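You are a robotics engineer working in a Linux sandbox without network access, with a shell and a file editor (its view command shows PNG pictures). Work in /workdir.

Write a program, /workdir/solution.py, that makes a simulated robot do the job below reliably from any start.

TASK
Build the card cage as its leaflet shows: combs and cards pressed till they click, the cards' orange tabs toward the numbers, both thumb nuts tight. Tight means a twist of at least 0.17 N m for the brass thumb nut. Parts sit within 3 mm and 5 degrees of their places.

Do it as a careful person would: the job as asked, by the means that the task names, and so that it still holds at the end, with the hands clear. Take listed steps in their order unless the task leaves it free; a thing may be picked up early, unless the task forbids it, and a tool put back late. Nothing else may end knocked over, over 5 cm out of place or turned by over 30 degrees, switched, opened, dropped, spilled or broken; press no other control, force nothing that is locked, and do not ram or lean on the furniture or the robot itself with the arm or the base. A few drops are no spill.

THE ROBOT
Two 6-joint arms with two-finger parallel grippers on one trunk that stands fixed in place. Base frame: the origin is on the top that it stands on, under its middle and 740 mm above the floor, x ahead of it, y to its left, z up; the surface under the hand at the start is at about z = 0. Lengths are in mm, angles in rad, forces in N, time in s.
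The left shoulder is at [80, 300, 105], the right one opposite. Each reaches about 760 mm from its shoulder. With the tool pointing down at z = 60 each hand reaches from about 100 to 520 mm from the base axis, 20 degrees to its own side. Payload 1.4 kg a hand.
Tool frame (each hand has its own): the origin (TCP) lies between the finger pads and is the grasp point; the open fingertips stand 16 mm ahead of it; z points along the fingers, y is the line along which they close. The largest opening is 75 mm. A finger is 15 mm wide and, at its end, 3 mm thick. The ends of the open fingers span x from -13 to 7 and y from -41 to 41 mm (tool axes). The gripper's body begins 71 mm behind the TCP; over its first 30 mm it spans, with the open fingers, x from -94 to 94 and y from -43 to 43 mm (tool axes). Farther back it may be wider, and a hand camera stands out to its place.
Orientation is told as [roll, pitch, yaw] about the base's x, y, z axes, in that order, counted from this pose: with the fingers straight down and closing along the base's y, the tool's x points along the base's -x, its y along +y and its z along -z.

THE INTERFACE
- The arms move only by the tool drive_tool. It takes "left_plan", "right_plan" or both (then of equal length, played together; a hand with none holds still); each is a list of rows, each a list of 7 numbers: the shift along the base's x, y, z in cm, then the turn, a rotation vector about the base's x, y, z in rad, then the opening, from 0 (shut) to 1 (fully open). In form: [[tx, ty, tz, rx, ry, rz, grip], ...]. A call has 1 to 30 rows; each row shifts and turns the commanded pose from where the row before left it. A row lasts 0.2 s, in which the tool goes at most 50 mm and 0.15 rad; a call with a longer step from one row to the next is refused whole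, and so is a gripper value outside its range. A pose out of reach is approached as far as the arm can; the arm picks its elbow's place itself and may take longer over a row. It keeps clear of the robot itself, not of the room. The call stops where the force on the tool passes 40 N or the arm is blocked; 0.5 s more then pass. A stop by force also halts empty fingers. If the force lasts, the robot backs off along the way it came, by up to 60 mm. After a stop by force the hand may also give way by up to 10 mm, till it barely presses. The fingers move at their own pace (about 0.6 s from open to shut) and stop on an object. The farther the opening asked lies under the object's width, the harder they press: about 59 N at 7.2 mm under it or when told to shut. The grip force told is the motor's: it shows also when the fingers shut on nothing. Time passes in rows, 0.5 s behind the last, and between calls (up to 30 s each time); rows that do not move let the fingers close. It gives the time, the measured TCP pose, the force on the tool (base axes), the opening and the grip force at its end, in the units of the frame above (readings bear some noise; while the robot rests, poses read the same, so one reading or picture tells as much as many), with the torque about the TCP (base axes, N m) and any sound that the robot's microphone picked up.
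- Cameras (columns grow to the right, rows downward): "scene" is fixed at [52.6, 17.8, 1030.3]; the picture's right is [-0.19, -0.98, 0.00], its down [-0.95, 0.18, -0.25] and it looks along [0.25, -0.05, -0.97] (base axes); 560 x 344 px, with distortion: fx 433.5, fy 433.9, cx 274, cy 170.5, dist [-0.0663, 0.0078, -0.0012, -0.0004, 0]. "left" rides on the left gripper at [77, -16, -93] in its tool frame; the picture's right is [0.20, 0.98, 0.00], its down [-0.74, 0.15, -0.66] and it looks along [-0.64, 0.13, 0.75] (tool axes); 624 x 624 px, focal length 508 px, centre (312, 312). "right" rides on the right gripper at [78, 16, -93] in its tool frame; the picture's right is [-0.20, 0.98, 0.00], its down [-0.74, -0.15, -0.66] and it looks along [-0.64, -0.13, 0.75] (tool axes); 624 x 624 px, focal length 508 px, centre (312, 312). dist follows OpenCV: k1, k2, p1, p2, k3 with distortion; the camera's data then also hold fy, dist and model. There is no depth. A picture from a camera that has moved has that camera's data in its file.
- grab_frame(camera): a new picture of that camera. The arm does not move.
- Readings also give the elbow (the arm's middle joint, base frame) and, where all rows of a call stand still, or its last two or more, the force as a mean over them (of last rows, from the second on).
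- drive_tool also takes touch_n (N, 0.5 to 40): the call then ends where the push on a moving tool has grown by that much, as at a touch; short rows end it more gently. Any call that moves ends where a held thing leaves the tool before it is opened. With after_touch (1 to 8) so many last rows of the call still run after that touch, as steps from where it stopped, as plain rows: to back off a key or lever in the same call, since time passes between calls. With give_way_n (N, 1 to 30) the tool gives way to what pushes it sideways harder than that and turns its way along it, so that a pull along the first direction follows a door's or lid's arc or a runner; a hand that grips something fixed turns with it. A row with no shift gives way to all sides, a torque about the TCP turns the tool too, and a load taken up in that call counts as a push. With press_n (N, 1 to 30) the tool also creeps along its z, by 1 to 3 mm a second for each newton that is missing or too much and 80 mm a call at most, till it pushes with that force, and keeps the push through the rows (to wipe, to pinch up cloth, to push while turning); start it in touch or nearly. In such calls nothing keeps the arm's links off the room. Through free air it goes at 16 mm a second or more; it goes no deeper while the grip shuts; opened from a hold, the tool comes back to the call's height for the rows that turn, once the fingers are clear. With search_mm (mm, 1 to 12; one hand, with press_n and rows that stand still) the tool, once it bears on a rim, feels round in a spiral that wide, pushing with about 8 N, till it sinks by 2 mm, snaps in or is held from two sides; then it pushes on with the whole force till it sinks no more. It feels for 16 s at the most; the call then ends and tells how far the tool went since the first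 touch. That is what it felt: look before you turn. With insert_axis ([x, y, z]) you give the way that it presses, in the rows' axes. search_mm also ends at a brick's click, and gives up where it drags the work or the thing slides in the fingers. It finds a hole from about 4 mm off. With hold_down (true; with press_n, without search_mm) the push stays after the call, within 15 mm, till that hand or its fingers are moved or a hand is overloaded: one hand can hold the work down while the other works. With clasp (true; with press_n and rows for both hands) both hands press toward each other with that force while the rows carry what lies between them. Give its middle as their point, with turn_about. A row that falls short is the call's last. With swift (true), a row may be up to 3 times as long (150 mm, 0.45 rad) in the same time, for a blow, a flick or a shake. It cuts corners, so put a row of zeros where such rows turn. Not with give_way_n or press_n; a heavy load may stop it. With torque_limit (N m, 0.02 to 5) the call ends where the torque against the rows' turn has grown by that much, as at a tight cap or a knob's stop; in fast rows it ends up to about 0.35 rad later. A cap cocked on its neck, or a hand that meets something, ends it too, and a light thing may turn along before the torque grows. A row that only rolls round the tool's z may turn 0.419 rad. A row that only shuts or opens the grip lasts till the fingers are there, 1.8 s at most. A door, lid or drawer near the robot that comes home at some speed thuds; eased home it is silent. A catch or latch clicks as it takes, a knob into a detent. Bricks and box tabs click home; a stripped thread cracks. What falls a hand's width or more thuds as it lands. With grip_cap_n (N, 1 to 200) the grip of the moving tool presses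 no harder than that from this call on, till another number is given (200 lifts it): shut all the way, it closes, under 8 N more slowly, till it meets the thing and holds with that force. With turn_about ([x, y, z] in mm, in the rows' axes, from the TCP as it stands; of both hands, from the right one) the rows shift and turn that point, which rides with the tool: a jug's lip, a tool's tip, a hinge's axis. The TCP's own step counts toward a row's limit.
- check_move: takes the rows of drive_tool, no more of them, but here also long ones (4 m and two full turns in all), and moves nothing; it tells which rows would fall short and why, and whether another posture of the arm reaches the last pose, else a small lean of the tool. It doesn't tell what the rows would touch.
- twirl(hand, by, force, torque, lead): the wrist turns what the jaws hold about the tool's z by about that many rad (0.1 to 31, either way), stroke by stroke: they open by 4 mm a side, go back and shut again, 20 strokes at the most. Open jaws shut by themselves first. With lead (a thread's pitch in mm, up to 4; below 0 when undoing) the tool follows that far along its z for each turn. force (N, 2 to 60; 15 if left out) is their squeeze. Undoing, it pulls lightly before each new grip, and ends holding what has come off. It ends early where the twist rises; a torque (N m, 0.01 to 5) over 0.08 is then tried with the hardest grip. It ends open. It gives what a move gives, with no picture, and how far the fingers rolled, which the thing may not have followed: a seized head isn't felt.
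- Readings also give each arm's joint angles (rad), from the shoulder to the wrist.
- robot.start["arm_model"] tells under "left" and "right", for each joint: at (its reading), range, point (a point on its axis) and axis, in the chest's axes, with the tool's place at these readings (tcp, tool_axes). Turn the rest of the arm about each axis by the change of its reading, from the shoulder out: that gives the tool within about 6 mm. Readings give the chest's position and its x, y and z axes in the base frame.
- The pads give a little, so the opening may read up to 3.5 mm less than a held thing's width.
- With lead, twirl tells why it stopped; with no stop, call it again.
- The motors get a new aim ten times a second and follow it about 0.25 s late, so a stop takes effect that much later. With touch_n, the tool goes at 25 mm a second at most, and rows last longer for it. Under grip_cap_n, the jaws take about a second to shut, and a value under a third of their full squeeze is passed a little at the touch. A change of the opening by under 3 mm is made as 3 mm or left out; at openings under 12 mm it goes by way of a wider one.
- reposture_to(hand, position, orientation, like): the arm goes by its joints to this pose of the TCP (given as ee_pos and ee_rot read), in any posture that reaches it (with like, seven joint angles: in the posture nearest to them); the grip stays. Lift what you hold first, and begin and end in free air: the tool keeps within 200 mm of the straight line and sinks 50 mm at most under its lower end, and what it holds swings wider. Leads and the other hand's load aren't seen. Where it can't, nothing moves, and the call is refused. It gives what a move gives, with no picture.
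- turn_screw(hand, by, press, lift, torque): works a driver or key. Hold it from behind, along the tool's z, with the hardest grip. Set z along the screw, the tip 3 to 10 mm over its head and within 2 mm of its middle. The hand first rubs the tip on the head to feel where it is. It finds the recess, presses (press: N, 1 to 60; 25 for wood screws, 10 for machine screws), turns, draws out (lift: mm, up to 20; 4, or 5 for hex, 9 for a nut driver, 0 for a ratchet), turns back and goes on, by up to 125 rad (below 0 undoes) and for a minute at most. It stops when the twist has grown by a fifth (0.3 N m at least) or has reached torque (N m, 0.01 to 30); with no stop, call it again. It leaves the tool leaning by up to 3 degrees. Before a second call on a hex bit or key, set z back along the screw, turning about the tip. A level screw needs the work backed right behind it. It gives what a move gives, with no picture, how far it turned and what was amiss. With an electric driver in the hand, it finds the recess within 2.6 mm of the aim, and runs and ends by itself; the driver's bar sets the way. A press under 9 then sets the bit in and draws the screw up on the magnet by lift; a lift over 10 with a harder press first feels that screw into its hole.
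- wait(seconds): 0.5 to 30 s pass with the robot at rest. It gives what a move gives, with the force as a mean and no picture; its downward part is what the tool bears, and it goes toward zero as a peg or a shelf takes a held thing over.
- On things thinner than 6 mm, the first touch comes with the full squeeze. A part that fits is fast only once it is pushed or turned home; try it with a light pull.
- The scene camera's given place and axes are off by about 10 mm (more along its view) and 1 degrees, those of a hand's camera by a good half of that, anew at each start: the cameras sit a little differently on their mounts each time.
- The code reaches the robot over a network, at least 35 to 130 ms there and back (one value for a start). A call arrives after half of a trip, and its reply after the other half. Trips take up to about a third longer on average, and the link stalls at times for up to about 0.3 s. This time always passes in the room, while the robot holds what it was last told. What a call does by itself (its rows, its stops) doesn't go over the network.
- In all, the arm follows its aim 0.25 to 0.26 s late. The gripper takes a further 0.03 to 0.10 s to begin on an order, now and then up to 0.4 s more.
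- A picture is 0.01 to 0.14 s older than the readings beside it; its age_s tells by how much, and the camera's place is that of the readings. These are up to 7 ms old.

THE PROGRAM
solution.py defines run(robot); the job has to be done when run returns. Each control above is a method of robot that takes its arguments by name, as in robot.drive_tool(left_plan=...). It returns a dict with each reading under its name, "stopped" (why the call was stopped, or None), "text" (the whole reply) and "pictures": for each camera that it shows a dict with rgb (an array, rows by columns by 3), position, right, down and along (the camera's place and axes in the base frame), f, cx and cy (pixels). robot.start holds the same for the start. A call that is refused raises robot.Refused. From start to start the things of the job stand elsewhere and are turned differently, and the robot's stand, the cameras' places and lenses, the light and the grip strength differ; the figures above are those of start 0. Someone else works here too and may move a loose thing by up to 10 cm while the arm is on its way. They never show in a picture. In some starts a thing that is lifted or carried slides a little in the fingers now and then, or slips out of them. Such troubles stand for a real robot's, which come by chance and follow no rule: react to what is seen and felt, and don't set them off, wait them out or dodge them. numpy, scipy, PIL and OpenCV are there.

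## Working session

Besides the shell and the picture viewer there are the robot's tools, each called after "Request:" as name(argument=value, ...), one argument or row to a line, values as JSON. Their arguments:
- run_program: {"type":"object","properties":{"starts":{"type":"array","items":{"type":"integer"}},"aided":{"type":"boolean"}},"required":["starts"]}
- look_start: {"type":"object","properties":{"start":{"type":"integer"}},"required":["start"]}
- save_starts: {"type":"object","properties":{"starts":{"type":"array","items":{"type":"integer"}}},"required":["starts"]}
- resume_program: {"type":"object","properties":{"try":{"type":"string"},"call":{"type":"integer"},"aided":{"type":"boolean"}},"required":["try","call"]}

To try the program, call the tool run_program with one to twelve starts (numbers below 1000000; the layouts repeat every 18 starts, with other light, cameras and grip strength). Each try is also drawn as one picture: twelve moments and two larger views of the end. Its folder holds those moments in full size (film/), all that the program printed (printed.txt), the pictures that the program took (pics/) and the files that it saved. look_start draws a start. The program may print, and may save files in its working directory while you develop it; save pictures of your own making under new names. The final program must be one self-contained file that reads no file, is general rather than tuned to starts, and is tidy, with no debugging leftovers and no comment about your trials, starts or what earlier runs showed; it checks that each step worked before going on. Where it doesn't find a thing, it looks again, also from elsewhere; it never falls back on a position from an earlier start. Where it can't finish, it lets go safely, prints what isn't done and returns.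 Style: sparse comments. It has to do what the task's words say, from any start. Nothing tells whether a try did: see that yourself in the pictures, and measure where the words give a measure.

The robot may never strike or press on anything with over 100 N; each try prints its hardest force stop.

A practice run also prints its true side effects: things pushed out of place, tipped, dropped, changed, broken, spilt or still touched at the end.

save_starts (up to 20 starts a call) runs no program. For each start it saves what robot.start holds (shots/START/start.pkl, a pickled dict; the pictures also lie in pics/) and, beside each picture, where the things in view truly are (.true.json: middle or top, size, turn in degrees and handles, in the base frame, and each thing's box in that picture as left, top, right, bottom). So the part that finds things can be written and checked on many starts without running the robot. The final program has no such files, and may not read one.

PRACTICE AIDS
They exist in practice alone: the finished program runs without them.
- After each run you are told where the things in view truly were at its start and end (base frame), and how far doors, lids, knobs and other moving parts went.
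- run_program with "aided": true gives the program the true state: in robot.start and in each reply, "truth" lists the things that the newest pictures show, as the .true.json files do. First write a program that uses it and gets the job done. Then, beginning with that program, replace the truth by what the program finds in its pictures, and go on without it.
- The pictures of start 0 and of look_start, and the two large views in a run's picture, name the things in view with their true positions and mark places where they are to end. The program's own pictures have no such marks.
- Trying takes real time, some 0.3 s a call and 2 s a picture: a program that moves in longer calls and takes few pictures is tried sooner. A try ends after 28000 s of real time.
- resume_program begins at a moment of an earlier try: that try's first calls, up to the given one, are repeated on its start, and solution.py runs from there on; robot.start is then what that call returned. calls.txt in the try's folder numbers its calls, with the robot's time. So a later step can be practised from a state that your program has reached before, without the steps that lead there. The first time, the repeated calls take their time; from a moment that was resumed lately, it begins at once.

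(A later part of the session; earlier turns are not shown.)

```bash
cd /workdir && cat lib/k_plan.py
```

```text
# ---------------------------------------------------------------- planning holds

# An arm with its tool's pose G in a part's frame. The fingers open by `spare` beyond the part's width, and come
# in at G @ askew where they cannot come in squarely.
Hold = collections.namedtuple('Hold', 'cost arm G width spare askew', defaults=[np.eye(4)])
Way = collections.namedtuple('Way', 'cost first meeting last')
APPROACH, LIFT, HAND_OVER = 45, 40, 3.
EDGEWISE = 50  # a wider grip holds a card by its edges
FINGERTIP = np.array([.5, 0, 16])
TILTS = [np.eye(3), Ry(.35), Ry(-.35), Rx(.3), Rx(-.3)]
PAD = box(np.linspace(-5, 6, 6), [0], np.arange(18.5, 4, -1))


def back(tool, by):
    return moved(tool, -by * tool[:3, 2])


def lean(tool):
    return np.arccos(np.clip(-tool[2, 2], -1, 1))


def ease(arm, poses, least=.03):
    """The cost and the postures of some tool poses; None if one is out of reach."""
    qs = []
    for M in poses:
        qs.append(arm.solve(M))
        if leeway(qs[-1]) < least:
            return None
    return .03 / (min(map(leeway, qs)) + .02) + .1 * qs[0][5] ** 2 + .3 * qs[0][4] ** 2, qs


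def tightness(room):
    return 4 / max(room, .1) ** 1.2


def room_for(arm, part, qs, width):
    return arm.clearance(qs, width, ignore=[part], other=(PARK[arm.other.side], 75))[:, 0].min()


def best_hold(arm, part, M, grasp, rise, spares, askew=np.eye(4)):
    """The best way for an arm to hold a part at M by a grasp, under any of the part's likenesses; or None."""
    options, best = [], None
    for like in part.kind.likes:
        tool = M @ like @ grasp.G @ askew
        if tool[2, 2] < -.3 and (way := ease(arm, [tool, moved(tool, rise * UP), back(tool, APPROACH)])):
            options.append((*way, like @ grasp.G))
    for cost, qs, G in sorted(options, key=first):
        for spare in spares:
            if best and best.cost <= cost + tightness(spare / 2 + 1):
                break
            balls = carried(M @ G @ askew, hand_balls(grasp.width + spare))
            if (balls[:, 2] - balls[:, 3]).min() > .2 and room_for(arm, part, qs[:1], grasp.width + spare) > 1:
                room = room_for(arm, part, [*qs, (qs[0] + qs[2]) / 2], grasp.width + spare)
                room = min(room, *(room_for(arm, part, qs[:1], grasp.width + k * spare) + 2 for k in (0, .5)))
                total = cost + tightness(min(room, spare / 2 + 1))
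                if room > 1 and (not best or total < best.cost):
                    best = Hold(total, arm, G, grasp.width, spare, askew)
    return best and best._replace(cost=best.cost + grasp.cost)


def stand_of(cell, part):
    return next((thing for thing in cell.things if thing.name == 'stand' and norm(gap(thing.M, part.M)[:3]) < 10), None)


def rise(cell, part):
    """How far a part has to be lifted to be free."""
    x, y, z = np.abs(at(inv(cell.cage.M), part.M[:3, 3]))
    pinned = part.kind is PILLARS and x < 5 and abs(y - STUD_Y) < 5
    return max(LIFT, (STUD_TOP + 12 - z) * pinned)


def bite(shape, G, width):
    """How far both pads reach over the faces that they are to hold."""
    reaches = []
    for side in (Y, -Y):
        touch, foul = (shape.contains(at(G, PAD + side * (width / 2 + beyond))) for beyond in (-.6, 1.5))
        if foul.any() or not touch.any() or abs(PAD[touch, 0].mean() - FINGERTIP[0]) > 3:
            return -np.inf
        reaches.append(FINGERTIP[2] - PAD[touch, 2].min())
    return min(reaches)


def improvised(part):
    """Grasps varied at random, each with a skew; the soundest first."""
    bases, options = [*part.kind.grasps, *part.kind.makeshifts], []
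    for k in RNG.integers(len(bases), size=12000 // len(part.kind.likes)):
        cost, G, width = bases[k]
        slide, pitch, skew = RNG.normal(0, (9, .3, .3))
        G = G @ T(p=[slide, 0, -RNG.uniform(0, 10)]) @ pivot(Ry(pitch), FINGERTIP)
        askew = pivot(Rx(skew), np.array([0, -np.sign(skew) * width / 2, 13]))
        if abs(skew) < .7 and any((part.M @ like @ G @ askew)[2, 2] < -.3 for like in part.kind.likes):
            reach = bite(part.shape, G, width) + 6 * (width > EDGEWISE)
            cost += 1.5 * pitch ** 2 + 5 * skew ** 2 + 6 * ramp(reach, 10, 3) ** 2 + RNG.random() * (.2 + part.misses)
            if reach > 4:
                options.append((Grasp(cost, G @ askew, width), np.eye(4)) if width > EDGEWISE else (Grasp(cost, G, width), askew))
    return sorted(options, key=lambda option: option[0].cost)


def ways_to_take(cell, part, improvise=True):
    """Holds by which a part can be picked up, the best first."""
    def holds(grasp, askew=np.eye(4)):
        spares = [spare for spare in (24, 14, 11, 8) if 25 * abs(askew[2, 1]) + 5 < spare < 75 - grasp.width]
        return filter(None, (best_hold(arm, part, part.M, grasp, height, spares, askew) for arm in cell.arms))

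    options, height, loose = list(part.kind.grasps), rise(cell, part), not stand_of(cell, part)
    if loose:
        options += part.kind.makeshifts
        options += [grasp for grasp in part.kind.skims if at(part.M @ grasp.G, box([0], (-30, 30), [16]))[:, 2].max() < 8]
    ways = [hold for grasp in options for hold in holds(grasp)]
    if loose and improvise and min(map(first, ways), default=np.inf) > 2.5 - part.misses:
        ways = [hold._replace(cost=hold.cost + part.misses * RNG.random()) for hold in ways]
        for grasp, askew in improvised(part):
            if len(ways) < 20 or grasp.cost < sorted(map(first, ways))[10]:
                ways += holds(grasp, askew)
    return sorted(ways, key=first)[:60]


def paths_out(cell, part):
    """Paths, as shifts, along which a fallen part can slide to roomy places; the most promising first."""
    steps = np.arange(-32, 33) * 8.
    shifts = box(steps, steps, [0])
    points = at(part.M, np.vstack([part.shape.balls[::3, :3], part.shape.skin[0][::3]]))
    loose = [thing for thing in cell.things if thing.kind is NUTS and not thing.done]
    boxes, nuts = cell.boxes([part, *loose]), [(nut.M @ M, half) for nut in loose if nut is not part for M, half in NUT.bulk]

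    def rooms(points, boxes):
        return np.array([box_distances(np.c_[point + shifts, np.full(len(shifts), 3)], boxes) for point in points])

    def rubs(boxes):
        room = rooms(points + 4 * UP, boxes)
        return np.maximum(np.minimum(room[:, [len(shifts) // 2]], 0) - room - .5, 0).max(0)

    room = rooms(np.minimum(points, [np.inf, np.inf, 4]), boxes + nuts).min(0)
    toll = 1 + 6 * rubs(boxes) + (.4 * rubs(nuts) if nuts else 0) + ramp(room, 15, 0)
    toll += sum(40 * ramp(norm((part.centre + shifts - snag)[:, :2]), 16, 8) for snag in part.snags)
    links = cKDTree(shifts).sparse_distance_matrix(cKDTree(shifts), 12).tocsr().multiply(toll * RNG.uniform(.8, 1.2, len(toll)))
    costs, before = dijkstra(links, indices=len(shifts) // 2, return_predecessors=True)
    costs += 600 * ramp(room, 4, -4) - 5 * np.minimum(room, 30) + 1e4 * (norm(shifts) < 20)
    costs += 600 * ramp(rooms([part.centre * (1, 1, 0) + 130 * UP], boxes)[0], 70, 30)
    reach = norm(np.abs(part.centre + shifts)[:, :2] - (80, 300))
    costs += 5 * np.maximum(np.abs(reach - 310) - 90, 0)
    for _ in range(50):
        path = [costs.argmin()]
        costs[norm(shifts - shifts[path[0]]) < 20] = np.inf
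        for _ in range(100):
            path += [before[path[-1]]] * int(before[path[-1]] >= 0)
        yield shifts[path[::-1]]


def way_to_drag(cell, part):
    """An arm and the tool poses through which its shut fingers, pressed on a part, draw it into the open; or None."""
    def promise(path):
        M, flat = part.M, min((rest @ like for rest in part.kind.lies for like in part.kind.likes),
                              key=lambda N: -N[2, :3] @ part.M[2, :3])
        flat = T(Rz(gap(M, flat)[5])) @ flat
        part.M = moved(flat, (part.centre + path[-1] - at(flat, part.shape.middle)) * (1, 1, 0))
        cost, part.M = min(map(first, ways_to_take(cell, part, False)), default=9), M
        return cost < 3

    paths, starts, options = list(paths_out(cell, part)), [], []
    path = next(filter(promise, paths), paths[0])
    spots = part.centre + .85 * (at(part.M, RNG.permutation(part.shape.skin[0])[:20]) - part.centre)
    for spot in spots + 200 * UP:
        drop, covered = (cast(things, spot, -UP[None])[0][0] for things in ([(part.shape, part.M)], cell.scenery(part)))
        for arm, turn, tilt in itertools.product(cell.arms * int(drop < covered), turns(8), TILTS):
            tool = T(Rz(turn) @ DOWN @ tilt, spot - (drop - 3) * UP) @ T(p=-FINGERTIP)
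            if (way := ease(arm, [tool, moved(tool, LIFT * UP)])) and (room := room_for(arm, part, way[1], 0)) > 1:
                cost = way[0] + lean(tool) + tightness(room) + .02 * norm((spot - part.centre)[:2]) / (1 + len(part.snags))
                starts.append((cost + .3 * len(part.snags) * RNG.random(), arm, tool))
    for cost, arm, tool in sorted(starts, key=first)[:80]:
        def free(M):
            way = ease(arm, [M, moved(M, LIFT * UP)])
            return way and room_for(arm, part, way[1], 0) > 1

        tools = list(itertools.takewhile(free, (moved(tool, shift) for shift in path)))
        options += [(cost - 8 * len(tools) / len(path), arm, tools)] * (len(tools) > 2)
        if len(tools) == len(path):
            break
    return min(options, key=first)[1:] if options else None


@functools.cache
def meeting_poses(side):
    places = RNG.uniform((170, -150, 150), (340, 150, 320), (8000, 3))
    return [M for M in map(T, Rotation.random(8000, RNG).as_matrix(), places) if leeway(ik(side, M)) > .12]


def meeting(part, giver, taker):
    """A posture of the giver in which the other arm can take a part over, and that arm's hold; or None."""
    def hand(hold, G, away):
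        return carried(back(G, away), hand_balls(hold.width + 20))

    def apart(G, stages):
        return min(ball_distance(hand(giver, giver.G, a), hand(taker, G, b)) for a, b in stages)

    options = [(apart(G, [(0, 0)]), G) for G in (like @ taker.G for like in part.kind.likes)]
    for room, G in sorted(options, key=first, reverse=True)[:2]:
        if room < 7 or apart(G, [(0, 20), (0, APPROACH), (20, 0), (APPROACH, 0)]) < 7:
            continue
        step = inv(giver.G) @ G
        ranked = [(min(leeway(ik(giver.arm.side, M)), leeway(ik(taker.arm.side, M @ step))), M)
                  for M in meeting_poses(giver.arm.side)]
        for _, M in sorted(ranked, key=first, reverse=True)[:15]:
            mine, theirs = (ease(hold.arm, [N, back(N, APPROACH)], .1) for hold, N in ((giver, M), (taker, M @ step)))
            if not mine or not theirs:
                continue
            a, b = mine[1][0], theirs[1][0]
            alone = giver.arm.clearance(mine[1], giver.width, (part.shape, giver.G), [part], (PARK[taker.arm.side], 75))
            rooms = [taker.arm.clearance(theirs[1], taker.width + 20, None, [part], (a, giver.width), 60).min(),
                     giver.arm.clearance(mine[1], giver.width + 20, None, [part], (b, taker.width), 60).min()]
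            if alone.min() > 20 and min(rooms) > 6:
                return a, taker._replace(G=G, spare=20)
    return None


def first_holds(cell, part):
    arm = cell.holder(part)
    return [arm.hold._replace(cost=0, G=arm.G)] if arm else ways_to_take(cell, part)


def plan(cell, part, starts, goal):
    """The cheapest way of a part from one of some holds to a pose, with at most two hand-overs; or None."""
    def ending(arm, grasp):
        return best_hold(arm, part, goal, grasp, part.kind.stages[0][0] + 10, (12, 7))

    def met(a, b):
        key = a.arm, id(a.G), id(b.G)
        if key not in known:
            known[key] = meeting(part, a, b)
        return known[key]

    known = {}
    ways = [(a.cost + b.cost, [a, b]) for a in starts if (b := ending(a.arm, Grasp(0, a.G, a.width)))]
    if starts and min(map(first, ways), default=np.inf) > HAND_OVER + starts[0].cost:
        ends = sorted(filter(None, (ending(arm, grasp) for arm in cell.arms for grasp in part.kind.grasps)), key=first)
        ways += [(a.cost + HAND_OVER + b.cost, [a, b, b]) for a in starts for b in ends if a.arm is not b.arm]
        for arm in cell.arms:
            ways += [(a.cost + 2 * HAND_OVER + grasp.cost + b.cost, [a, Hold(0, arm.other, *grasp[1:], 20), b, b])
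                     for a in [a for a in starts if a.arm is arm][:12] for grasp in part.kind.grasps
                     for b in [b for b in ends if b.arm is arm][:12]]
    for cost, holds in sorted(ways, key=first):
        if all(met(a, b) for a, b in zip(holds[:-2], holds[1:])):
            return Way(cost, holds[0], met(*holds[:2]) if len(holds) > 2 else None, holds[-1])
    return None


def free_places(cell, part, rests):
    """Poses for a part that rests on the bare table in one of some ways, the roomiest and handiest first."""
    boxes = cell.boxes([part])
    poses = [T(Rz(turn), spot) @ rest for spot in box(np.arange(160, 350, 20), np.arange(-300, 200, 20), [0])
             for rest in rests for turn in ([0] if part.kind is NUTS else turns(4))]
    rooms = [box_distances(carried(M, part.shape.balls[::3]), boxes).min() for M in poses]
    ranked = [(.1 * norm(M[:2, 3] - (270, -100)) - min(room, 45), M) for M, room in zip(poses, rooms) if room > 12]
    return [M for _, M in sorted(ranked, key=first)[:60]]


def hemmed_in(cell, part):
    """Whether a part would be hard to pick up beside the built cage."""
    things = cell.things
    cell.things = [thing for thing in things if thing.kind in (None, TRAYS, RESTS, NUTS)]
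    cell.things += [Thing(name, shape, cell.cage.M @ seat) for name, shape, kind, seat in STEPS if kind is not NUTS]
    cost = min(map(first, ways_to_take(cell, part)), default=np.inf)
    cell.things = things
    return cost


def turning_holds(cell, nut):
    """The holds, all round a nut on its stud, through which one arm can best turn it clockwise."""
    options = []
    for arm, grasp in itertools.product(cell.arms, NUTS.grasps):
        holds = []
        for turn in -turns(48):
            G = T(Rz(turn)) @ grasp.G
            way = ease(arm, [nut.M @ G, moved(nut.M @ G, 8 * UP), back(nut.M @ G, 25)], .07)
            free = way and room_for(arm, nut, way[1][:1], grasp.width + 12) > 2
            holds.append(Hold(way[0] + grasp.cost, arm, G, grasp.width, 12) if free else None)
        for k, n in itertools.product(range(48), (4, 6, 8, 11, 14, 17)):
            run = (holds + holds)[k:k + n]
            if all(run) and ease(arm, [back(nut.M @ run[0].G, APPROACH)]):
                options.append((np.mean([hold.cost for hold in run]) + 10 / n, run))
    if not options:
        raise Trouble('no arm can turn it')
    return min(options, key=first)[1]
```

```bash
cd /workdir && cat lib/l_handle.py
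```

```text
# ---------------------------------------------------------------- handling parts

IN_HAND = spread([2.5, .7, 2.5], [.02, .04, .02])
SLID = spread([9, 1, 7], [.03, .15, .03])
AT_REST = spread([3, 3, 1.5], [.02, .02, .03])
CREEP = spread([.4, .1, .4], [.002, .005, .002])


def watch(cell, *arms):
    """Looks at the part in work with some arms' cameras; tells whether any saw it."""
    return any([cell.sight(cell.observe(arm), cell.part) for arm in arms])


def lose(cell, part):
    for arm in cell.arms:
        arm.held = None
    cell.things.remove(part)
    cell.part = None
    raise Trouble('the %s is not where it was' % part.name)


def inspect(cell, points, arms):
    """Close views of some points, from several sides."""
    middle, views = points.mean(0), []
    for arm in sorted(arms, key=lambda arm: -middle[1] * SIGN[arm.side]):
        while len(views) < 3 and (view := cell.glance(arm, points, 140 + norm(points - middle).max(), views)):
            views.append(view)
    return views


def seek(cell, part):
    """Looks for a part round its last known place, and then all over the table."""
    cell.things, cell.part = [thing for thing in cell.things if thing is not part], None
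    for arm in cell.arms:
        arm.park()
        arm.open(75)
    low, high = patch(cell)
    rounds, views, best = [((low, high), 3), ((low, high), 5)], [], (0, None)
    size = norm(part.shape.high - part.shape.low) / 2

    def around(M, reach):
        middle = np.clip(at(M, part.shape.middle)[:2], low, high)
        return np.maximum(middle - reach, low), np.minimum(middle + reach, high)

    if part.M is not None:
        rounds = [(around(part.M, size + 70), 2), (around(part.M, size + 150), 3)] + rounds
    for k, (corners, times) in enumerate(rounds):
        quality, M = hunt(cell, part, cell.scan(*corners, times, views), *corners)
        if quality > .25:
            views += inspect(cell, at(M, part.shape.balls[::4, :3]), cell.arms)
            best = max(best, hunt(cell, part, views, *around(M, size + 40)), key=first)
        if best[0] > .66 - .08 * k:
            part.M, part.fresh, part.doubtful = best[1], True, True
            return cell.add(part)
    raise Trouble('the %s is nowhere to be seen' % part.name)


def examine(cell, part):
    """Holds a part up before the other hand's camera, to find anew how it sits in the fingers."""
    arm, part.doubtful = cell.holder(part), False
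    arm.other.park()
    arm.other.open(75)
    arm.move(ik(arm.side, T(Rz(-.6 * SIGN[arm.side]) @ DOWN @ Ry(-.6), [250, 110 * SIGN[arm.side], 230])))
    views = [cell.observe(arm), *inspect(cell, at(part.M, part.shape.balls[::4, :3]), [arm.other])]
    reach = norm(part.shape.high - part.shape.low) / 2 + 25
    low, high = part.centre - reach, part.centre + reach
    quality, M = hunt(cell, part, views, low[:2], high[:2], np.arange(low[2], high[2], 4))
    if quality > .5 and box_distances(np.array([[*at(arm.tool, FINGERTIP / 2), 0]]), [(M @ N, h) for N, h in part.shape.bulk]) < 12:
        relabel(arm, inv(M) @ arm.tool)
    cell.focus(part, IN_HAND)
    locate(cell, arm)


def drag(cell, part):
    """Presses shut fingers on a fallen part and draws it toward the open table; tells whether there was a way to."""
    way = None if stand_of(cell, part) else way_to_drag(cell, part)
    if not way:
        return False
    arm, tools = way
    arm.other.park()
    arm.open(0)
    arm.move(arm.solve(moved(tools[0], LIFT * UP)))
    cell.observe(arm)
    arm.glide(moved(tools[0], 10 * UP))
    arm.settle(moved(tools[0], 10 * UP))
    if arm.glide(moved(tools[0], -10 * UP), 2, touch_n=5)['stopped']:
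        for _ in range(2):
            arm.push(8, at(arm.tool, FINGERTIP))
    height, swept = gap(arm.tool, tools[0])[2], []
    for tool in tools[3::3] + tools[-1:] * 2:
        stopped = arm.glide(moved(tool, height * UP), 5, touch_n=16)['stopped']
        swept.append(moved(part.M, gap(arm.tool, tools[0])[:3] * (1, 1, 0)))
        if stopped:
            break
    for _ in range(3):
        arm.push(0, at(arm.tool, FINGERTIP))
    arm.glide(moved(arm.tool, LIFT * UP))
    boxes = [(M @ N, half) for M in swept for N, half in part.shape.bulk]
    shifted = [part] + [thing for thing in cell.things if thing.kind is NUTS and thing is not part and not thing.done
                        and box_distances(np.array([[*thing.centre, 0]]), boxes) < 18]
    course = [part.centre + gap(tool, tools[0])[:3] for tool in tools]
    part.M, part.misses = swept[len(swept) // 2], 0
    for thing in shifted:
        seek(cell, thing)
    part.snags += course[norm(course - part.centre).argmin() + 2:][:1]
    return True


def gripping(arm, hold):
    return max(.2, hold.width - 5) < arm.width < hold.width + 5


def check_grip(cell, arm):
    if not gripping(arm, arm.hold):
        lose(cell, arm.held)


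def locate(cell, *arms):
    """Finds anew how a held part sits between the fingers."""
    part = cell.part
    check_grip(cell, cell.holder(part))
    cell.cov[PART, PART] += CREEP
    if watch(cell, *arms):
        return True
    cell.focus(part, SLID)
    return watch(cell, *arms)


def reach_for(cell, part, hold):
    """Brings open fingers round a part, guided by their camera, and shuts them."""
    arm, stand, planned = hold.arm, stand_of(cell, part), part.M

    def goal(away=0):
        return back(part.M @ hold.G @ hold.askew, away)

    arm.open(hold.width + hold.spare)
    arm.move(arm.solve(goal(APPROACH)))
    if cell.holder(part):
        cell.forget(arm.slack, spread(4, .012))
    else:
        cell.focus(part, AT_REST)
    trusted, part.fresh = part.fresh or cell.holder(part), False
    if not (watch(cell, arm) or trusted) or not cell.holder(part) and norm(gap(part.M, planned)[:3]) > 12:
        lose(cell, part)
    if stand:
        stand.M = part.M
    arm.glide(goal(18))
    arm.settle(goal(18))
    watch(cell, arm)
    arm.settle(goal(18), 1)
    if arm.glide(goal(1.5), 4, touch_n=12)['stopped'] and gap(goal(), arm.tool)[:3] @ arm.tool[:3, 2] > 4:
        raise Trouble('the fingers met something')
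    arm.settle(goal(), 1, tries=2)
    if hold.width > EDGEWISE and arm.glide(goal(-8), 1.5, touch_n=6)['stopped']:
        for _ in range(2):
            arm.push(6, at(arm.tool, FINGERTIP))
    arm.shut(25 if hold.width > EDGEWISE else 200)


def seize(cell, part, hold):
    arm = hold.arm
    arm.other.park()
    reach_for(cell, part, hold)
    if not gripping(arm, hold):
        lose(cell, part)
    deeper = at(inv(part.M @ hold.G), arm.tool[:3, 3])[2] * (hold.width > EDGEWISE)
    arm.held, arm.hold, arm.G, part.home = part, hold, hold.G @ T(p=deeper * UP), part.M
    cell.focus(part, IN_HAND)


def take(cell, part, hold):
    arm, height = hold.arm, rise(cell, part)
    part.misses += 1
    seize(cell, part, hold)
    part.clicked = False
    arm.glide(moved(arm.tool, 12 * UP), 3)
    arm.glide(moved(arm.tool, (height - 12) * UP))
    locate(cell, arm)
    part.misses, part.snags = 0, []


def let_go(arm, spare):
    arm.held = None
    arm.open(arm.hold.width + spare)
    withdraw(arm, APPROACH)


def withdraw(arm, by):
    """Backs the fingers off as far as the arm can, up to some length."""
    for length in (by, by * .7, by * .4):
        if ease(arm, [back(arm.tool, length)], -.02):
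            arm.glide(back(arm.tool, 10), 3)
            arm.glide(back(arm.tool, length - 10))
            return


def hand_over(cell, part, q, hold):
    giver, taker = cell.holder(part), hold.arm
    taker.park()
    giver.move(q)
    locate(cell, giver)
    reach_for(cell, part, hold)
    if not gripping(taker, hold):
        raise Trouble('the other hand missed the %s' % part.name)
    taker.held, taker.hold, taker.G = part, hold, hold.G
    let_go(giver, 20)
    giver.park()
    cell.focus(part, IN_HAND)
    locate(cell, taker)


def relabel(arm, G):
    """Counts a held part as the likeness of itself that G holds."""
    arm.G, arm.held.M = G, arm.tool @ inv(G)


def relax(arm, force=3):
    """Leaves just a light, straight push on a held part."""
    for _ in range(4):
        arm.push(force, arm.held.centre)
        if norm(arm.force - force * UP) < 5:
            break


def set_down(cell, part, preferred=()):
    """Puts a part on the open table, picking it up first if need be: in a steady pose, or else as it comes."""
    def ending(hold, place):
        return best_hold(hold.arm, part, place, Grasp(0, hold.G, hold.width), LIFT, (14, 8))

    starts = first_holds(cell, part)[:4]
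    if not starts:
        raise Trouble('no hand gets at the %s' % part.name)
    steady = [*preferred, *free_places(cell, part, part.kind.lies)]
    if not cell.holder(part):
        take(cell, part, next((hold for place in steady for hold in starts if ending(hold, place)), starts[0]))
    hold, = first_holds(cell, part)
    arm, M = hold.arm, T(DOWN @ Ry(-.2)) @ inv(hold.G)
    lowest = min(at(M, part.shape.corners)[:, 2].min(), -19)
    rough = free_places(cell, part, [moved(M, -at(M, part.shape.middle) * (1, 1, 0) - lowest * UP)])
    for k, place in enumerate(steady + rough):
        if end := ending(hold, place):
            break
    else:
        raise Trouble('no place for the %s' % part.name)
    relabel(arm, end.G)
    arm.move(arm.solve(moved(place, 30 * UP) @ arm.G))
    locate(cell, arm)
    arm.settle(moved(place, 20 * UP) @ arm.G)
    arm.glide(moved(place, -3 * UP) @ arm.G, 3, touch_n=7)
    relax(arm)
    let_go(arm, end.spare)
    part.M, part.hemmed = T(place[:3, :3], [*part.M[:2, 3], place[2, 3]]), None
    if k >= len(steady):
        seek(cell, part)


def fetch(cell, part, goal):
    """Gets a part into a hand that can put it at a goal; gives that arm."""
    for _ in range(10):
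        arm = cell.holder(part)
        if arm and part.doubtful:
            examine(cell, part)
        starts = first_holds(cell, part)
        if not arm and min(map(first, starts), default=np.inf) > 6 - 2.5 * part.misses and drag(cell, part):
            continue
        way = plan(cell, part, starts, goal)
        if not way:
            set_down(cell, part)
        elif not arm:
            take(cell, part, way.first)
        elif way.meeting:
            hand_over(cell, part, *way.meeting)
        else:
            relabel(arm, way.last.G)
            arm.hold = way.last
            return arm
    raise Trouble('no hold on the %s will do' % part.name)


def recover(cell):
    """Frees both hands after a mishap."""
    for arm in cell.arms:
        if arm.held and not gripping(arm, arm.hold):
            with contextlib.suppress(Trouble):
                lose(cell, arm.held)
    for arm in sorted(cell.arms, key=lambda arm: bool(arm.held)):
        with contextlib.suppress(Trouble):
            if arm.held:
                arm.held.doubtful = True
                for _ in range(6):
                    if arm.clearance([arm.q], load=arm.load).min() < 10:
                        arm.glide(moved(arm.tool, 20 * UP), 4, touch_n=20)
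            elif arm.clearance([arm.q]).min() < 12:
                if not arm.grip:
                    arm.open(arm.width + 10)
                withdraw(arm, APPROACH)
```

```bash
cd /workdir && cat lib/m_job.py; cat dev/drop.py; cat dev/log.py; cat dev/dog.py
```

```text
# ---------------------------------------------------------------- the job

FORCES = (10, 16, 22, 26, 30, 34, 37, 40, 46)
TIGHT, LEAD = .3, .8


def offset(part, goal):
    """How far a part is beside a goal, and how far above it."""
    d = at(inv(goal) @ part.M, part.kind.points) - part.kind.points
    return norm(d[:, :2]).max(), d[:, 2].mean()


def caught(part, goal):
    """Whether a part stands in its seat, if not yet all the way down; counts it as the likeness nearest to it."""
    part.M = min((part.M @ like for like in part.kind.likes), key=lambda M: norm(gap(M, goal)[3:]))
    beside, above = offset(part, goal)
    return beside < 3 and above < part.kind.caught and part.M[:3, 2] @ goal[:3, 2] > np.cos(.1)


def second_eye(cell, arm, part, goal, tools):
    """Sets the other arm's camera to watch a part and its seat from the side; gives the arms that see them."""
    corners, mine = box(*zip(part.shape.low, part.shape.high)), arm.camera(arm.q)[:3, 2]
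    points = np.vstack([at(part.M, corners), at(goal, corners[1::2]), at(cell.cage.M, box((-48, 48), (-108, 108), [36]))])
    aimed = cell.aim(arm.other, points, 200, lambda C, q: 2 * abs(C[:3, 2] @ mine), ignore=[part],
                     passing=[arm.solve(tool) for tool in tools])
    return [arm.other, arm] if aimed else [arm]


def follow(cell, eyes):
    if not locate(cell, *eyes):
        raise Trouble('the %s is not to be seen in the hand' % cell.part.name)


def line_up(cell, eyes, goal, within):
    arm = eyes[-1]
    for k in range(7):
        beside, above = offset(arm.held, goal)
        if beside < within * (1 + k / 8) and abs(above) < 2.2:
            return
        arm.glide(goal @ arm.G, 4, **({'touch_n': 10} if above > 5 else {}))
        arm.settle(goal @ arm.G, .6, at(inv(arm.G), arm.held.kind.points), 3)
        follow(cell, eyes)
    raise Trouble('the %s does not line up' % arm.held.name)


def enter(cell, eyes, goal):
    """Lowers a held part into its seat, centring it again where it meets a rim; tells whether it got in."""
    arm, part, misses = eyes[-1], cell.part, 0
    for _ in range(8):
        height = max(-3, offset(part, goal)[1] - 32)
        arm.glide(moved(goal, height * UP) @ arm.G, 2.5, touch_n=8)
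        follow(cell, eyes)
        beside, above = offset(part, goal)
        if above > part.kind.caught or beside > part.kind.play:
            misses += 1
            if misses == 3:
                return False
            arm.settle(moved(goal, (above - .3) * UP) @ arm.G, .5, at(inv(arm.G), part.kind.points), 3)
        elif above < 7.5:
            break
    return offset(part, goal)[1] < part.kind.caught


def press(cell, arm):
    """Pushes a held part down ever harder, till it clicks."""
    part = arm.held
    for force in FORCES:
        if part.clicked or force > 20 and lean(arm.tool) > .55:
            break
        if arm.push(force, at(part.M, np.mean(part.kind.points, 0)))['stopped']:
            break


def release(cell, eyes, goal):
    """Lets go of the part in work and looks where it stays."""
    arm, part = eyes[-1], cell.part
    relax(arm)
    let_go(arm, arm.hold.spare)
    part.M = moved(goal, max(0, offset(part, goal)[1]) * (not part.clicked) * UP)
    for doubt in (spread(1.5, .015), spread(4, .08)):
        cell.focus(part, doubt)
        if watch(cell, *eyes) or part.clicked:
            return
    lose(cell, part)


def press_anew(cell, part, goal):
    """Grips a part that stands in its seat from straight above, and presses it home."""
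    hold = min(ways_to_take(cell, part), key=lambda hold: hold.cost + 3 * lean(part.M @ hold.G), default=None)
    if hold:
        seize(cell, part, hold)
        press(cell, hold.arm)
        release(cell, [hold.arm], goal)


def insert(cell, arm, goal):
    """Carries a held part to its seat, puts it in, lets go and checks it."""
    part, kind = arm.held, arm.held.kind
    hover = moved(goal, (kind.stages[0][0] + 10) * UP)
    arm.other.park()
    arm.other.open(75)
    arm.move(arm.solve(hover @ arm.G))
    eyes = second_eye(cell, arm, part, goal, [goal @ arm.G, back(goal @ arm.G, APPROACH)])
    cell.focus(part, SLID)
    follow(cell, eyes)
    if not ease(arm, [goal @ arm.G, hover @ arm.G], 0) or room_for(arm, part, [arm.solve(moved(goal, 2 * UP) @ arm.G)], arm.width) < .5:
        raise Trouble('the %s has slid in the fingers' % part.name)
    for attempt in range(4):
        aim = moved(goal, RNG.normal(0, .3 * attempt, 3) * (1, 1, 0))
        for height, within in kind.stages[-1 if attempt else 0:]:
            line_up(cell, eyes, moved(aim, height * UP), within)
        if enter(cell, eyes, aim):
            break
        arm.glide(moved(arm.tool, 5 * UP), 3)
    else:
        raise Trouble('the %s does not go in' % part.name)
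    if kind.clicks:
        press(cell, arm)
    else:
        relax(arm, 7)
    release(cell, eyes, goal)


def stroke(arm, nut, holds, hard):
    """Grips a nut and turns it: briskly under a light grip, or slowly to the full twist. Tells if the twist ended it."""
    G = holds[0].G
    arm.settle(nut.M @ G, 1)
    arm.shut(200 if hard else 12)
    if not gripping(arm, holds[0]):
        raise Trouble('the fingers missed the nut')
    start, span = arm.tool @ inv(G), (len(holds) - 1) * 2 * PI / 48
    angles = np.linspace(0, min(span, .6), 30) if hard else np.linspace(0, span, len(holds))
    qs = [arm.solve(moved(start, -(LEAD * a / 2 / PI + .5) * UP) @ T(Rz(-a)) @ G) for a in angles]
    ended = arm.play(qs, torque_limit=TIGHT if hard else .12)['stopped'] or hard and arm.torque @ UP > TIGHT
    arm.open(holds[0].width + 10)
    return bool(ended)


def tighten(cell, nut, goal):
    """Runs a nut down its stud till it is snug, and then tightens it till it twice withstands the full twist."""
    nut.M = moved(goal, offset(nut, goal)[1] * UP)
    holds = turning_holds(cell, nut)
    arm, ended = holds[0].arm, 0
    arm.hold = holds[0]
    arm.other.park()
    arm.open(holds[0].width + 12)
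    arm.move(arm.solve(back(nut.M @ holds[0].G, APPROACH)))
    cell.observe(arm)
    arm.glide(back(nut.M @ holds[0].G, 18))
    for k in range(30 + 600 // len(holds)):
        if k % 3 == 0 or ended == 1:
            cell.focus(nut, spread([.5, .5, 1.5], .005))
            watch(cell, arm)
            nut.M = moved(goal, max(0, offset(nut, goal)[1]) * UP)
        ended = ended + 1 if stroke(arm, nut, holds, ended > 0) else 0
        if ended == 3:
            break
        behind = [hold for hold in holds if gap(arm.tool, nut.M @ hold.G)[5] < .05]
        arm.play([arm.solve(nut.M @ hold.G) for hold in holds[len(behind) - 1::-1]])
    withdraw(arm, APPROACH)
    if ended < 3 or offset(nut, goal)[1] > 2.5:
        raise Trouble('the nut does not get tight')


def choose(cell, spares, goals):
    """The one of some like parts that had best go in first."""
    def cost(order):
        places, total = [part.M for part in order], 0
        for part, goal in zip(order, goals):
            way = plan(cell, part, first_holds(cell, part), goal)
            total, part.M = total + (way.cost if way else 20), goal
        for part, M in zip(order, places):
            part.M = M
        return total

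    known = [part for part in spares if part in cell.things]
    return min(itertools.permutations(known), key=cost)[0] if len(known) > 1 else (known or spares)[0]


def rescue_nuts(cell):
    """Moves nuts into the open that the growing cage would shut in."""
    for nut in [thing for thing in cell.things if thing.kind is NUTS]:
        if nut.hemmed is None:
            nut.hemmed = hemmed_in(cell, nut)
        if nut.hemmed > 3 and any(hold.cost < nut.hemmed - 1 for hold in first_holds(cell, nut)):
            set_down(cell, nut)


def persist(cell, action, attempts=7):
    for left in range(attempts)[::-1]:
        try:
            return action()
        except (Trouble, cell.robot.Refused) as trouble:
            recover(cell)
            if not left:
                raise Trouble(trouble) from None
            print('trying again:', trouble)


def fit(cell, part, goal):
    """Gets a part into its seat, from wherever it is."""
    lost = part not in cell.things
    if lost:
        seek(cell, part)
    if not (lost and caught(part, goal)):
        insert(cell, fetch(cell, part, goal), goal)
    if part.kind.clicks and not part.clicked and caught(part, goal):
        press_anew(cell, part, goal)
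    if not caught(part, goal) or offset(part, goal)[1] > part.kind.seated or part.kind.clicks and not part.clicked:
        raise Trouble('the %s is not home' % part.name)


def build(cell, parts):
    for k, (name, shape, kind, seat) in list(enumerate(STEPS))[sum(part.done for part in parts):]:
        if kind in (COMBS, CARD_KIND):
            with contextlib.suppress(Trouble):
                persist(cell, lambda: rescue_nuts(cell), 3)
        goals = [cell.cage.M @ step[3] for step in STEPS[k:] if step[0] == name]
        part = choose(cell, [part for part in parts if part.name == name and not part.done], goals)
        persist(cell, lambda: fit(cell, part, goals[0]))
        if kind is NUTS:
            persist(cell, lambda: tighten(cell, part, goals[0]), 3)
        part.M, part.done, cell.part = goals[0], True, None
        if kind is COMBS:
            cell.things.remove(part)
            cell.cage.shape = cell.cage.shape.joined(shape, seat)
        checkpoint(cell, parts, k)


def run(robot):
    cell, parts = Cell(robot), []
    try:
        parts = explore(cell)
        checkpoint(cell, parts, -1)
        build(cell, parts)
    except (Trouble, robot.Refused) as trouble:
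        print('Stopped: %s. Not done: %s.' % (trouble, ', '.join(
            step[0] for step in STEPS[sum(part.done for part in parts):])))
    for arm in cell.arms:
        with contextlib.suppress(Trouble, robot.Refused):
            if arm.held:
                set_down(cell, arm.held, [arm.held.home])
        with contextlib.suppress(Trouble, robot.Refused):
            arm.park()
# drops each part once on its way (practice only)
DROP = dict(rng=np.random.default_rng(int(time.time() * 1000) % 100000 + os.getpid()), armed=None, odds=1.)
_take, _move = take, Arm.move
def take(cell, part, hold):
    _take(cell, part, hold)
    if not getattr(part, 'dropped', 0) and DROP['rng'].random() < DROP['odds']: DROP['armed'] = part
    part.dropped = 1
def dropping_play(self, qs, rest=0, free=False, **options):
    part = DROP['armed']
    if not (free and part and self.held is part): return play(self, qs, rest, free, **options)
    DROP['armed'] = None
    k = DROP['rng'].integers(1, len(qs) + 1)
    poses = [self.reading] + [fk(self.side, q) for q in qs[:k + 2]]
    rows = [[*(d[:3] / 10), *d[3:], 0. if i < k - 1 else min(1, (self.width + 14) / 75)] for i, d in enumerate(map(gap, poses[1:], poses))]
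    for i in range(0, len(rows), 30): self.call('drive_tool', **{self.side + '_plan': np.array(rows[i:i + 30], float).tolist()})
    part.M = self.pose(qs[k - 1]) @ inv(self.G); M = part.M
    self.glide(moved(self.tool, 25 * UP)) if ease(self, [moved(self.tool, 25 * UP)]) else None
    self.shut(); part.M = M
    say('DROPPED', part.name, 'row', k, 'of', len(qs), part.centre.round())
    raise Trouble('dropped')
Arm.play = dropping_play
def tighten(cell, nut, goal): pass
_persist = persist
def build(cell, parts):
    for k, (name, shape, kind, seat) in list(enumerate(STEPS))[sum(part.done for part in parts):]:
        if kind in (COMBS, CARD_KIND):
            DROP['odds'], odds = 0, DROP['odds']
            with contextlib.suppress(Trouble): persist(cell, lambda: rescue_nuts(cell), 3)
            DROP['odds'] = odds
            for p in parts: p.dropped = 0
        goals = [cell.cage.M @ step[3] for step in STEPS[k:] if step[0] == name]
        part = choose(cell, [part for part in parts if part.name == name and not part.done], goals)
        try: persist(cell, lambda: fit(cell, part, goals[0]), 5)
        except Trouble as e:
            say('FAILED', name, e); _print('FAILED', name, e); part.done = True
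            if kind is COMBS or cell.holder(part): return
            continue
        part.M, part.done, cell.part = goals[0], True, None
        if kind is COMBS:
            cell.things.remove(part)
            cell.cage.shape = cell.cage.shape.joined(shape, seat)
        checkpoint(cell, parts, k)


DEBUG = False
import os, pickle, time, traceback, glob, sys
LOG = []
T0 = time.time()
_call, _look = Arm.call, Arm.look
_print, _out = print, open('dev.txt', 'w')
def say(*a, **k): _print(*a, **k, file=_out, flush=True)
def print(*a, **k): say('PRINT', *a, **k); _print(*a, **k)
def call(self, control, **kw):
    r = _call(self, control, **kw)
    c = self.cell
    c.truth = r.get('truth') or getattr(c, 'truth', None)
    c.n = getattr(c, 'n', 0) + 1
    c.t = r['time']
    extra = [l for l in r['text'].split('\n') if l and 'joints allow' not in l and not l.startswith(('left_', 'right_', 'time', 'chest', 'stops so far'))]
    if extra or r['stopped']: say('   [%d] %s %s' % (c.n, self.side, control), [e[:150] for e in extra] or r['stopped'], self.force)
    return r
def look(self):
    got = {}
    robot = self.cell.robot
    class R:
        def __getattr__(s, k): return getattr(robot, k)
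        def grab_frame(s, **kw):
            got['r'] = robot.grab_frame(**kw); return got['r']
    self.cell.robot = R()
    snap_log()
    before = self.reading
    try: v = _look(self)
    finally: self.cell.robot = robot
    if os.environ.get('X') or DEBUG: say('    look gap', self.side, dd(self.reading, before), [k for k in got['r'] if k not in ('pictures', 'truth')][:30] if len(LOG) < 1 else '')
    c = self.cell
    c.n = getattr(c, 'n', 0) + 1
    c.truth = got['r'].get('truth') or getattr(c, 'truth', None)
    if got['r'].get('heard'): say('   heard in look', got['r']['heard'])
    pic = dict(v.picture); pic['rgb'] = None
    LOG.append(dict(side=self.side, pic=pic, view=v, cell=c, n=c.n, q=self.q.copy(), width=self.width, truth=got['r'].get('truth'), held=self.held and self.held.name))
    v.index = len(LOG) - 1
    return v
def name_of(shape):
    for k, s in list(CARD.items()) + list(globals().items()):
        if s is shape and k not in ('shape', 's'): return k
    return 'CAGE'
def snap_log():
    if LOG and 'view' in LOG[-1]:
        e = LOG[-1]; v, c = e.pop('view'), e.pop('cell')
        e.update(C=v.C, white=np.array(v.white), covers=[(name_of(s), M) for s, M in v.covers], things=[(name_of(t.shape), t.M.copy(), t is c.part) for t in c.things], combs=(len(c.cage.shape.bulk) - len(CAGE.bulk)) if c.cage else 0)
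_play = Arm.play
def play(self, *a, **k):
    snap_log(); return _play(self, *a, **k)
Arm.call, Arm.look, Arm.play = call, look, play
def save_log():
    snap_log(); pickle.dump(LOG, open('log.pkl', 'wb')); say('real time %.0f cpu %.0f' % (time.time() - T0, time.process_time()))
np.set_printoptions(precision=2, suppress=True, linewidth=200)
def dd(A, B): return gap(A, B) * [1, 1, 1, 57.3, 57.3, 57.3]
WORD = {'red card': 'power', 'black card': 'processor', 'green card': 'memory', 'blue card': 'video', 'yellow card': 'sound', 'white card': 'port', 'nut': 'brass'}
def tru(cell, *words):
    for t in getattr(cell, 'truth', None) or []:
        if any(WORD.get(w, w) in t['name'] for w in words) and (not cell.part or norm(cell.part.centre - t['centre']) < 150): say('      truth', t['name'], t['centre'], t['yaw'], t['tilt'])
_sight = Cell.sight
def sight(self, view, thing, *a, **k):
    M = thing.M; fit = _sight(self, view, thing, *a, **k)
    if thing is not self.cage or not self.part:
        g = getattr(self, 'goal', None); near = g is not None and thing is self.part and norm(g[:2, 3] - thing.M[:2, 3]) < 25
        say('  pic %d [%d] %s %s' % (view.index, self.n, view.arm.side, thing.name), fit and '%d/%d %s' % (fit.found, fit.count, dd(fit.M, M).round(1)),
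            'cage' if getattr(view, 'anchor', None) is not None else '', 'err %s' % dd(thing.M, g).round(1) if near else '')
    return fit
Cell.sight = sight
_refine = refine
def refine(shape, M, *a, **k):
    share, N = _refine(shape, M, *a, **k); say('    refine', name_of(shape), at(N, shape.middle).round(), 'tilt %.0f share %.2f' % (np.degrees(np.arccos(N[2, 2])), share)); return share, N
_hunt = hunt
def hunt(cell, part, views, low, high, *a):
    t = time.process_time(); q, M0 = _hunt(cell, part, views, low, high, *a); M = T() if M0 is None else M0
    tr = {tuple(x['centre']): x['tilt'] for e in LOG[-len(views):] for x in e['truth'] or [] if WORD.get(part.name, part.name) in x['name'] and not any(norm(o.centre - x['centre']) < 22 for o in cell.things if o.name == part.name)}
    say('  HUNT', part.name, 'views', views[0].index, views[-1].index, 'patch', *low.round(), *high.round(), '-> %.2f' % q, at(M, part.shape.middle).round(), 'tilt %.0f' % np.degrees(np.arccos(M[2, 2])), 'truth', tr, 'cpu %.0f' % (time.process_time() - t))
    return q, M0
_wtd = way_to_drag
def way_to_drag(cell, part):
    t = time.process_time(); w = _wtd(cell, part); say('  DRAG', part.name, part.centre.round(), w and (w[0].side, at(w[1][0], FINGERTIP).round(), w[1][0][:3, 2].round(1), [gap(M, w[1][0])[:2].round().astype(int).tolist() for M in w[1][::-4][::-1]]), 'cpu %.0f' % (time.process_time() - t)); return w
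_push = Arm.push
def push(self, force, point):
    r = _push(self, force, point); g = getattr(self.cell, 'goal', None)
    say('    push', force, 'F', self.force, 'T', self.torque, self.held and g is not None and dd(self.held.M, g).round(1)); return r
Arm.push = push
def desc(h): return '%s %.1f G%s z%s sp%d%s' % (h.arm.side[0], h.cost, h.G[:3, 3].round().astype(int), h.G[:3, 2].round(1), h.spare, ' skew %.2f' % h.askew[2, 1] if h.askew[2, 1] else '')
def traced(name):
    f = globals()[name]
    def g(cell, *a, **k):
        say('>', name, '[%d] t=%.0f real=%.0f' % (getattr(cell, 'n', 0), getattr(cell, 't', 0), time.time() - T0), *[desc(x) if isinstance(x, Hold) else '%s %s' % (x.name, x.M is not None and x.centre.round()) if isinstance(x, Thing) else x.side if isinstance(x, Arm) else '' for x in a])
        if name in ('fit', 'tighten'): cell.goal = a[1]
        try: r = f(cell, *a, **k)
        except Trouble as e: say('<', name, 'TROUBLE', e); raise
        finally:
            if name in ('take', 'insert', 'hand_over', 'enter', 'set_down', 'tighten', 'reach_for') and cell.part:
                say('<', name, 'widths', [x.width for x in cell.arms], cell.part.centre.round(1)); tru(cell, cell.part.name)
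        return r
    globals()[name] = g
for _n in ('fit', 'take', 'hand_over', 'set_down', 'insert', 'enter', 'press', 'seek', 'recover', 'tighten', 'reach_for', 'lose', 'press_anew', 'drag', 'examine'): traced(_n)
_stroke = stroke
def stroke(arm, nut, holds, hard):
    r = _stroke(arm, nut, holds, hard)
    if hard or r: say('  stroke', hard, r, dd(arm.tool, nut.M @ holds[0].G), [t['yaw'] for t in arm.cell.truth or [] if 'brass' in t['name']])
    return r
def named():
    d = {k: v for k, v in globals().items() if isinstance(v, (Shape, Kind, type))}; d.update({'CARD ' + k: v for k, v in CARD.items()}); return d
def checkpoint(cell, parts, k):
    ids = {id(v): n for n, v in named().items()}; ids[id(cell.robot)] = 'robot'
    class P(pickle.Pickler):
        def persistent_id(s, o): return ids.get(id(o))
    P(open('ck_%s.pkl' % k, 'wb')).dump((cell, parts)); say('CHECKPOINT', k, 'call', cell.n, 'time', cell.t); save_log()
def restore(robot, path):
    d = named(); d['robot'] = robot; run_, name = path.split('/')
    class U(pickle.Unpickler):
        def persistent_load(s, n): return d[n]
    return U(open(glob.glob('/workdir/runs/%s*/ck_%s.pkl' % (run_, name))[0], 'rb')).load()
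RESUME = None; Shape.sheen = 0.
_run, _Cell, _explore = run, Cell, explore
def run(robot):
    global explore
    if RESUME:
        c, parts = restore(robot, RESUME)
        def init(cell, robot):
            cell.__dict__.update(c.__dict__)
            for arm in cell.arms: arm.cell = cell
            for thing in cell.things + parts:
                for k, v in vars(Thing('', NUT)).items(): vars(thing).setdefault(k, v)
        Cell.__init__ = init
        def explore(cell): return parts
    try: _run(robot)
    except Exception: say(traceback.format_exc()); _print(traceback.format_exc()[-600:])
    finally: save_log()


import os as _os, threading as _threading
_dog = _threading.Timer(LIMIT, _os._exit, [3]); _dog.daemon = True; _dog.start()
```

```bash
cd /workdir && grep -h "CHECKPOINT\|real time" runs/033_start2/dev.txt | paste - - ; ls runs/033_start2/pics | wc -l; du -sh runs; df -h /workdir | tail -1; grep -n "trace" dev/*.py | head; cat dev/lg; cat dev/r.py dev/c.py dev/x8.py
```

```text
CHECKPOINT -1 call 90 time 160.8	real time 218 cpu 78
CHECKPOINT 0 call 138 time 240.1	real time 296 cpu 87
CHECKPOINT 1 call 176 time 281.8	real time 343 cpu 89
CHECKPOINT 2 call 220 time 330.8	real time 394 cpu 92
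CHECKPOINT 3 call 262 time 379.8	real time 445 cpu 95
CHECKPOINT 4 call 304 time 429.6	real time 498 cpu 98
CHECKPOINT 5 call 348 time 481.4	real time 546 cpu 101
CHECKPOINT 6 call 392 time 531.1	real time 592 cpu 103
CHECKPOINT 7 call 504 time 676.3	real time 735 cpu 118
CHECKPOINT 8 call 546 time 726.3	real time 784 cpu 121
CHECKPOINT 9 call 590 time 778.1	real time 841 cpu 126
CHECKPOINT 10 call 635 time 830.4	real time 909 cpu 130
CHECKPOINT 11 call 715 time 935.7	real time 1013 cpu 136
CHECKPOINT 12 call 898 time 1253.4	real time 1297 cpu 147
CHECKPOINT 13 call 1078 time 1546.3	real time 1587 cpu 155
real time 1589 cpu 155	
580
3.9G	runs
/dev/vda        252G  5.5G   76G   7% /
dev/dv.py:28:                if id(view) not in f.trace: continue
dev/dv.py:29:                V,N,r,w,P=f.trace[id(view)]; idx=[key[tuple(p)] for p in P]; X=at(M,P)
dev/dv.py:43:        if id(view) in f.trace:
dev/dv.py:44:            V,N,r,w,P=f.trace[id(view)]
dev/log.py:4:import os, pickle, time, traceback, glob, sys
dev/log.py:88:def traced(name):
dev/log.py:100:for _n in ('fit', 'take', 'hand_over', 'set_down', 'insert', 'enter', 'press', 'seek', 'recover', 'tighten', 'reach_for', 'lose', 'press_anew', 'drag', 'examine'): traced(_n)
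dev/log.py:132:    except Exception: say(traceback.format_exc()); _print(traceback.format_exc()[-600:])
dev/pv.py:14:            if id(v) in f.trace:
dev/pv.py:15:                V,N,r,ww,P=f.trace[id(v)]
#!/bin/bash
# lg RUN [from-regex] [to-regex]
sed -n "/${2:-.}/,/${3:-^ZZZ}/p" /workdir/runs/$1/dev.txt | sed 's/stopped in row \([0-9]*\).*asked;[^]]*\]/touch \1/' | grep -v "^> reach_for\|^< reach_for\|^> fit\|^< fit\|^> recover" | cut -c1-${W:-160}
_run2 = run
def run(robot):
    global RESUME, RETRY
    RESUME, RETRY = min(CASES.items(), key=lambda c: abs(c[0] - robot.start['time']))[1]
    _run2(robot)
CASES={854.7:('037_start1/3',['red card']), 1416.8:('037_start0/4',['red card','black card'])}
# retry named parts from a checkpoint
def build(cell, parts):
    for thing in cell.things:
        if thing.name == 'stand' and thing.shape is not PEG: thing.shape = HOLDER
    for name in RETRY:
        k = [s[0] for s in STEPS].index(name)
        part = next(p for p in parts if p.name == name and (p not in cell.things or norm(gap(p.M, cell.cage.M @ STEPS[k][3])[:3]) > 5))
        goal = cell.cage.M @ STEPS[k][3]
        try: persist(cell, lambda: fit(cell, part, goal), 4)
        except Trouble as e: say('FAILED', name, e); _print('FAILED', name, e); continue
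        part.M, cell.part = goal, None
```

```bash
cd /workdir && head -12 dev/dv.py; cat dev/pv.py; cat dev/ed.py
```

```text
import pickle,sys,time,glob,os,json
def load(upto='z'):
    src=''.join(open(f).read() for f in sorted(glob.glob('/workdir/lib/*.py')) if os.path.basename(f)[0]<=upto)
    return src
def bind(shape):
    out=[]
    for P,t in zip(shape.P,shape.tangent):
        found=None
        for k,(V,_) in enumerate(shape.solids):
            d=V-P; al=d@t; on=np.nonzero(np.linalg.norm(d-al[:,None]*t,axis=1)<1e-4)[0]
            lo=[j for j in on if al[j]<0]; hi=[j for j in on if al[j]>0]
            if lo and hi: found=(k,lo[0],hi[0],-al[lo[0]]/(al[hi[0]]-al[lo[0]])); break
"pv.py RUN cols size idx[:zoom].. : logged pictures with the outline of the part in work (green found / magenta not)"
exec(open('/workdir/dev/sv.py').read())
def scene(e):
    cage=CAGE
    for x in (PIN_X,-PIN_X)[:e.get('combs',0)]: cage=cage.joined(COMB,T(p=[x,0,0]))
    return [(cage if n=='CAGE' else shape_of(n),M,w) for n,M,w in e['things']]
def shot(e,zoom=0,all_=False):
    v=view_of(e); S=scene(e); sc=3 if zoom else 2
    im=cv2.resize(np.clip(v.rgb[:,:,::-1]*135,0,255).astype(np.uint8),None,fx=sc,fy=sc,interpolation=cv2.INTER_CUBIC); c=None
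    for k,(s,M,w) in enumerate(S):
        if w or all_ and len(s.P):
            f=Fit(s,M,spread(.01,1e-4),[v],[(a,b) for j,(a,b,_) in enumerate(S) if j!=k],(3,))
            if w: c=v.project(at(M,s.middle)); print(f.found,f.count,end='; ')
            if id(v) in f.trace:
                V,N,r,ww,P=f.trace[id(v)]
                for u,x in zip(V,ww): cv2.circle(im,tuple(np.rint((u+.5)*sc-.5).astype(int)),2,(0,255,0) if x>.5 else (255,0,255),-1)
    if zoom and c is not None: im=cv2.getRectSubPix(im,(zoom*sc,zoom*sc),tuple(np.clip(c,zoom/2,624-zoom/2)*sc))
    return np.ascontiguousarray(im[::-1,::-1])
if sys.argv[0].endswith('pv.py'):
    L=log(sys.argv[1]); A=[a.rstrip('a').split(':')+[0] for a in sys.argv[4:]]
    tile([shot(L[int(a[0])],int(a[1]),s.endswith('a')) for a,s in zip(A,sys.argv[4:])],int(sys.argv[2]),int(sys.argv[3]),labels=sys.argv[4:])
def sub(p,a,b):
    p='/workdir/lib/'+p+'.py' if '/' not in p else p
    s=open(p).read(); assert s.count(a)==1,(p,a,s.count(a)); open(p,'w').write(s.replace(a,b))
def swap(p,name,new):
    "replace a top-level function, or a method given as Class.name"
    import re
    p='/workdir/lib/'+p+'.py'; s=open(p).read(); ind='    ' if '.' in name else ''; start=s.index('class '+name.split('.')[0]) if ind else 0
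    m=re.compile(r'^'+ind+r'def '+name.split('.')[-1]+r'\(.*?(?=\n+(?:'+ind+r'\S|\S)|\n*\Z)',re.S|re.M).search(s,start); assert m,name
    open(p,'w').write(s[:m.start()]+new.strip('\n')+s[m.end():])
```

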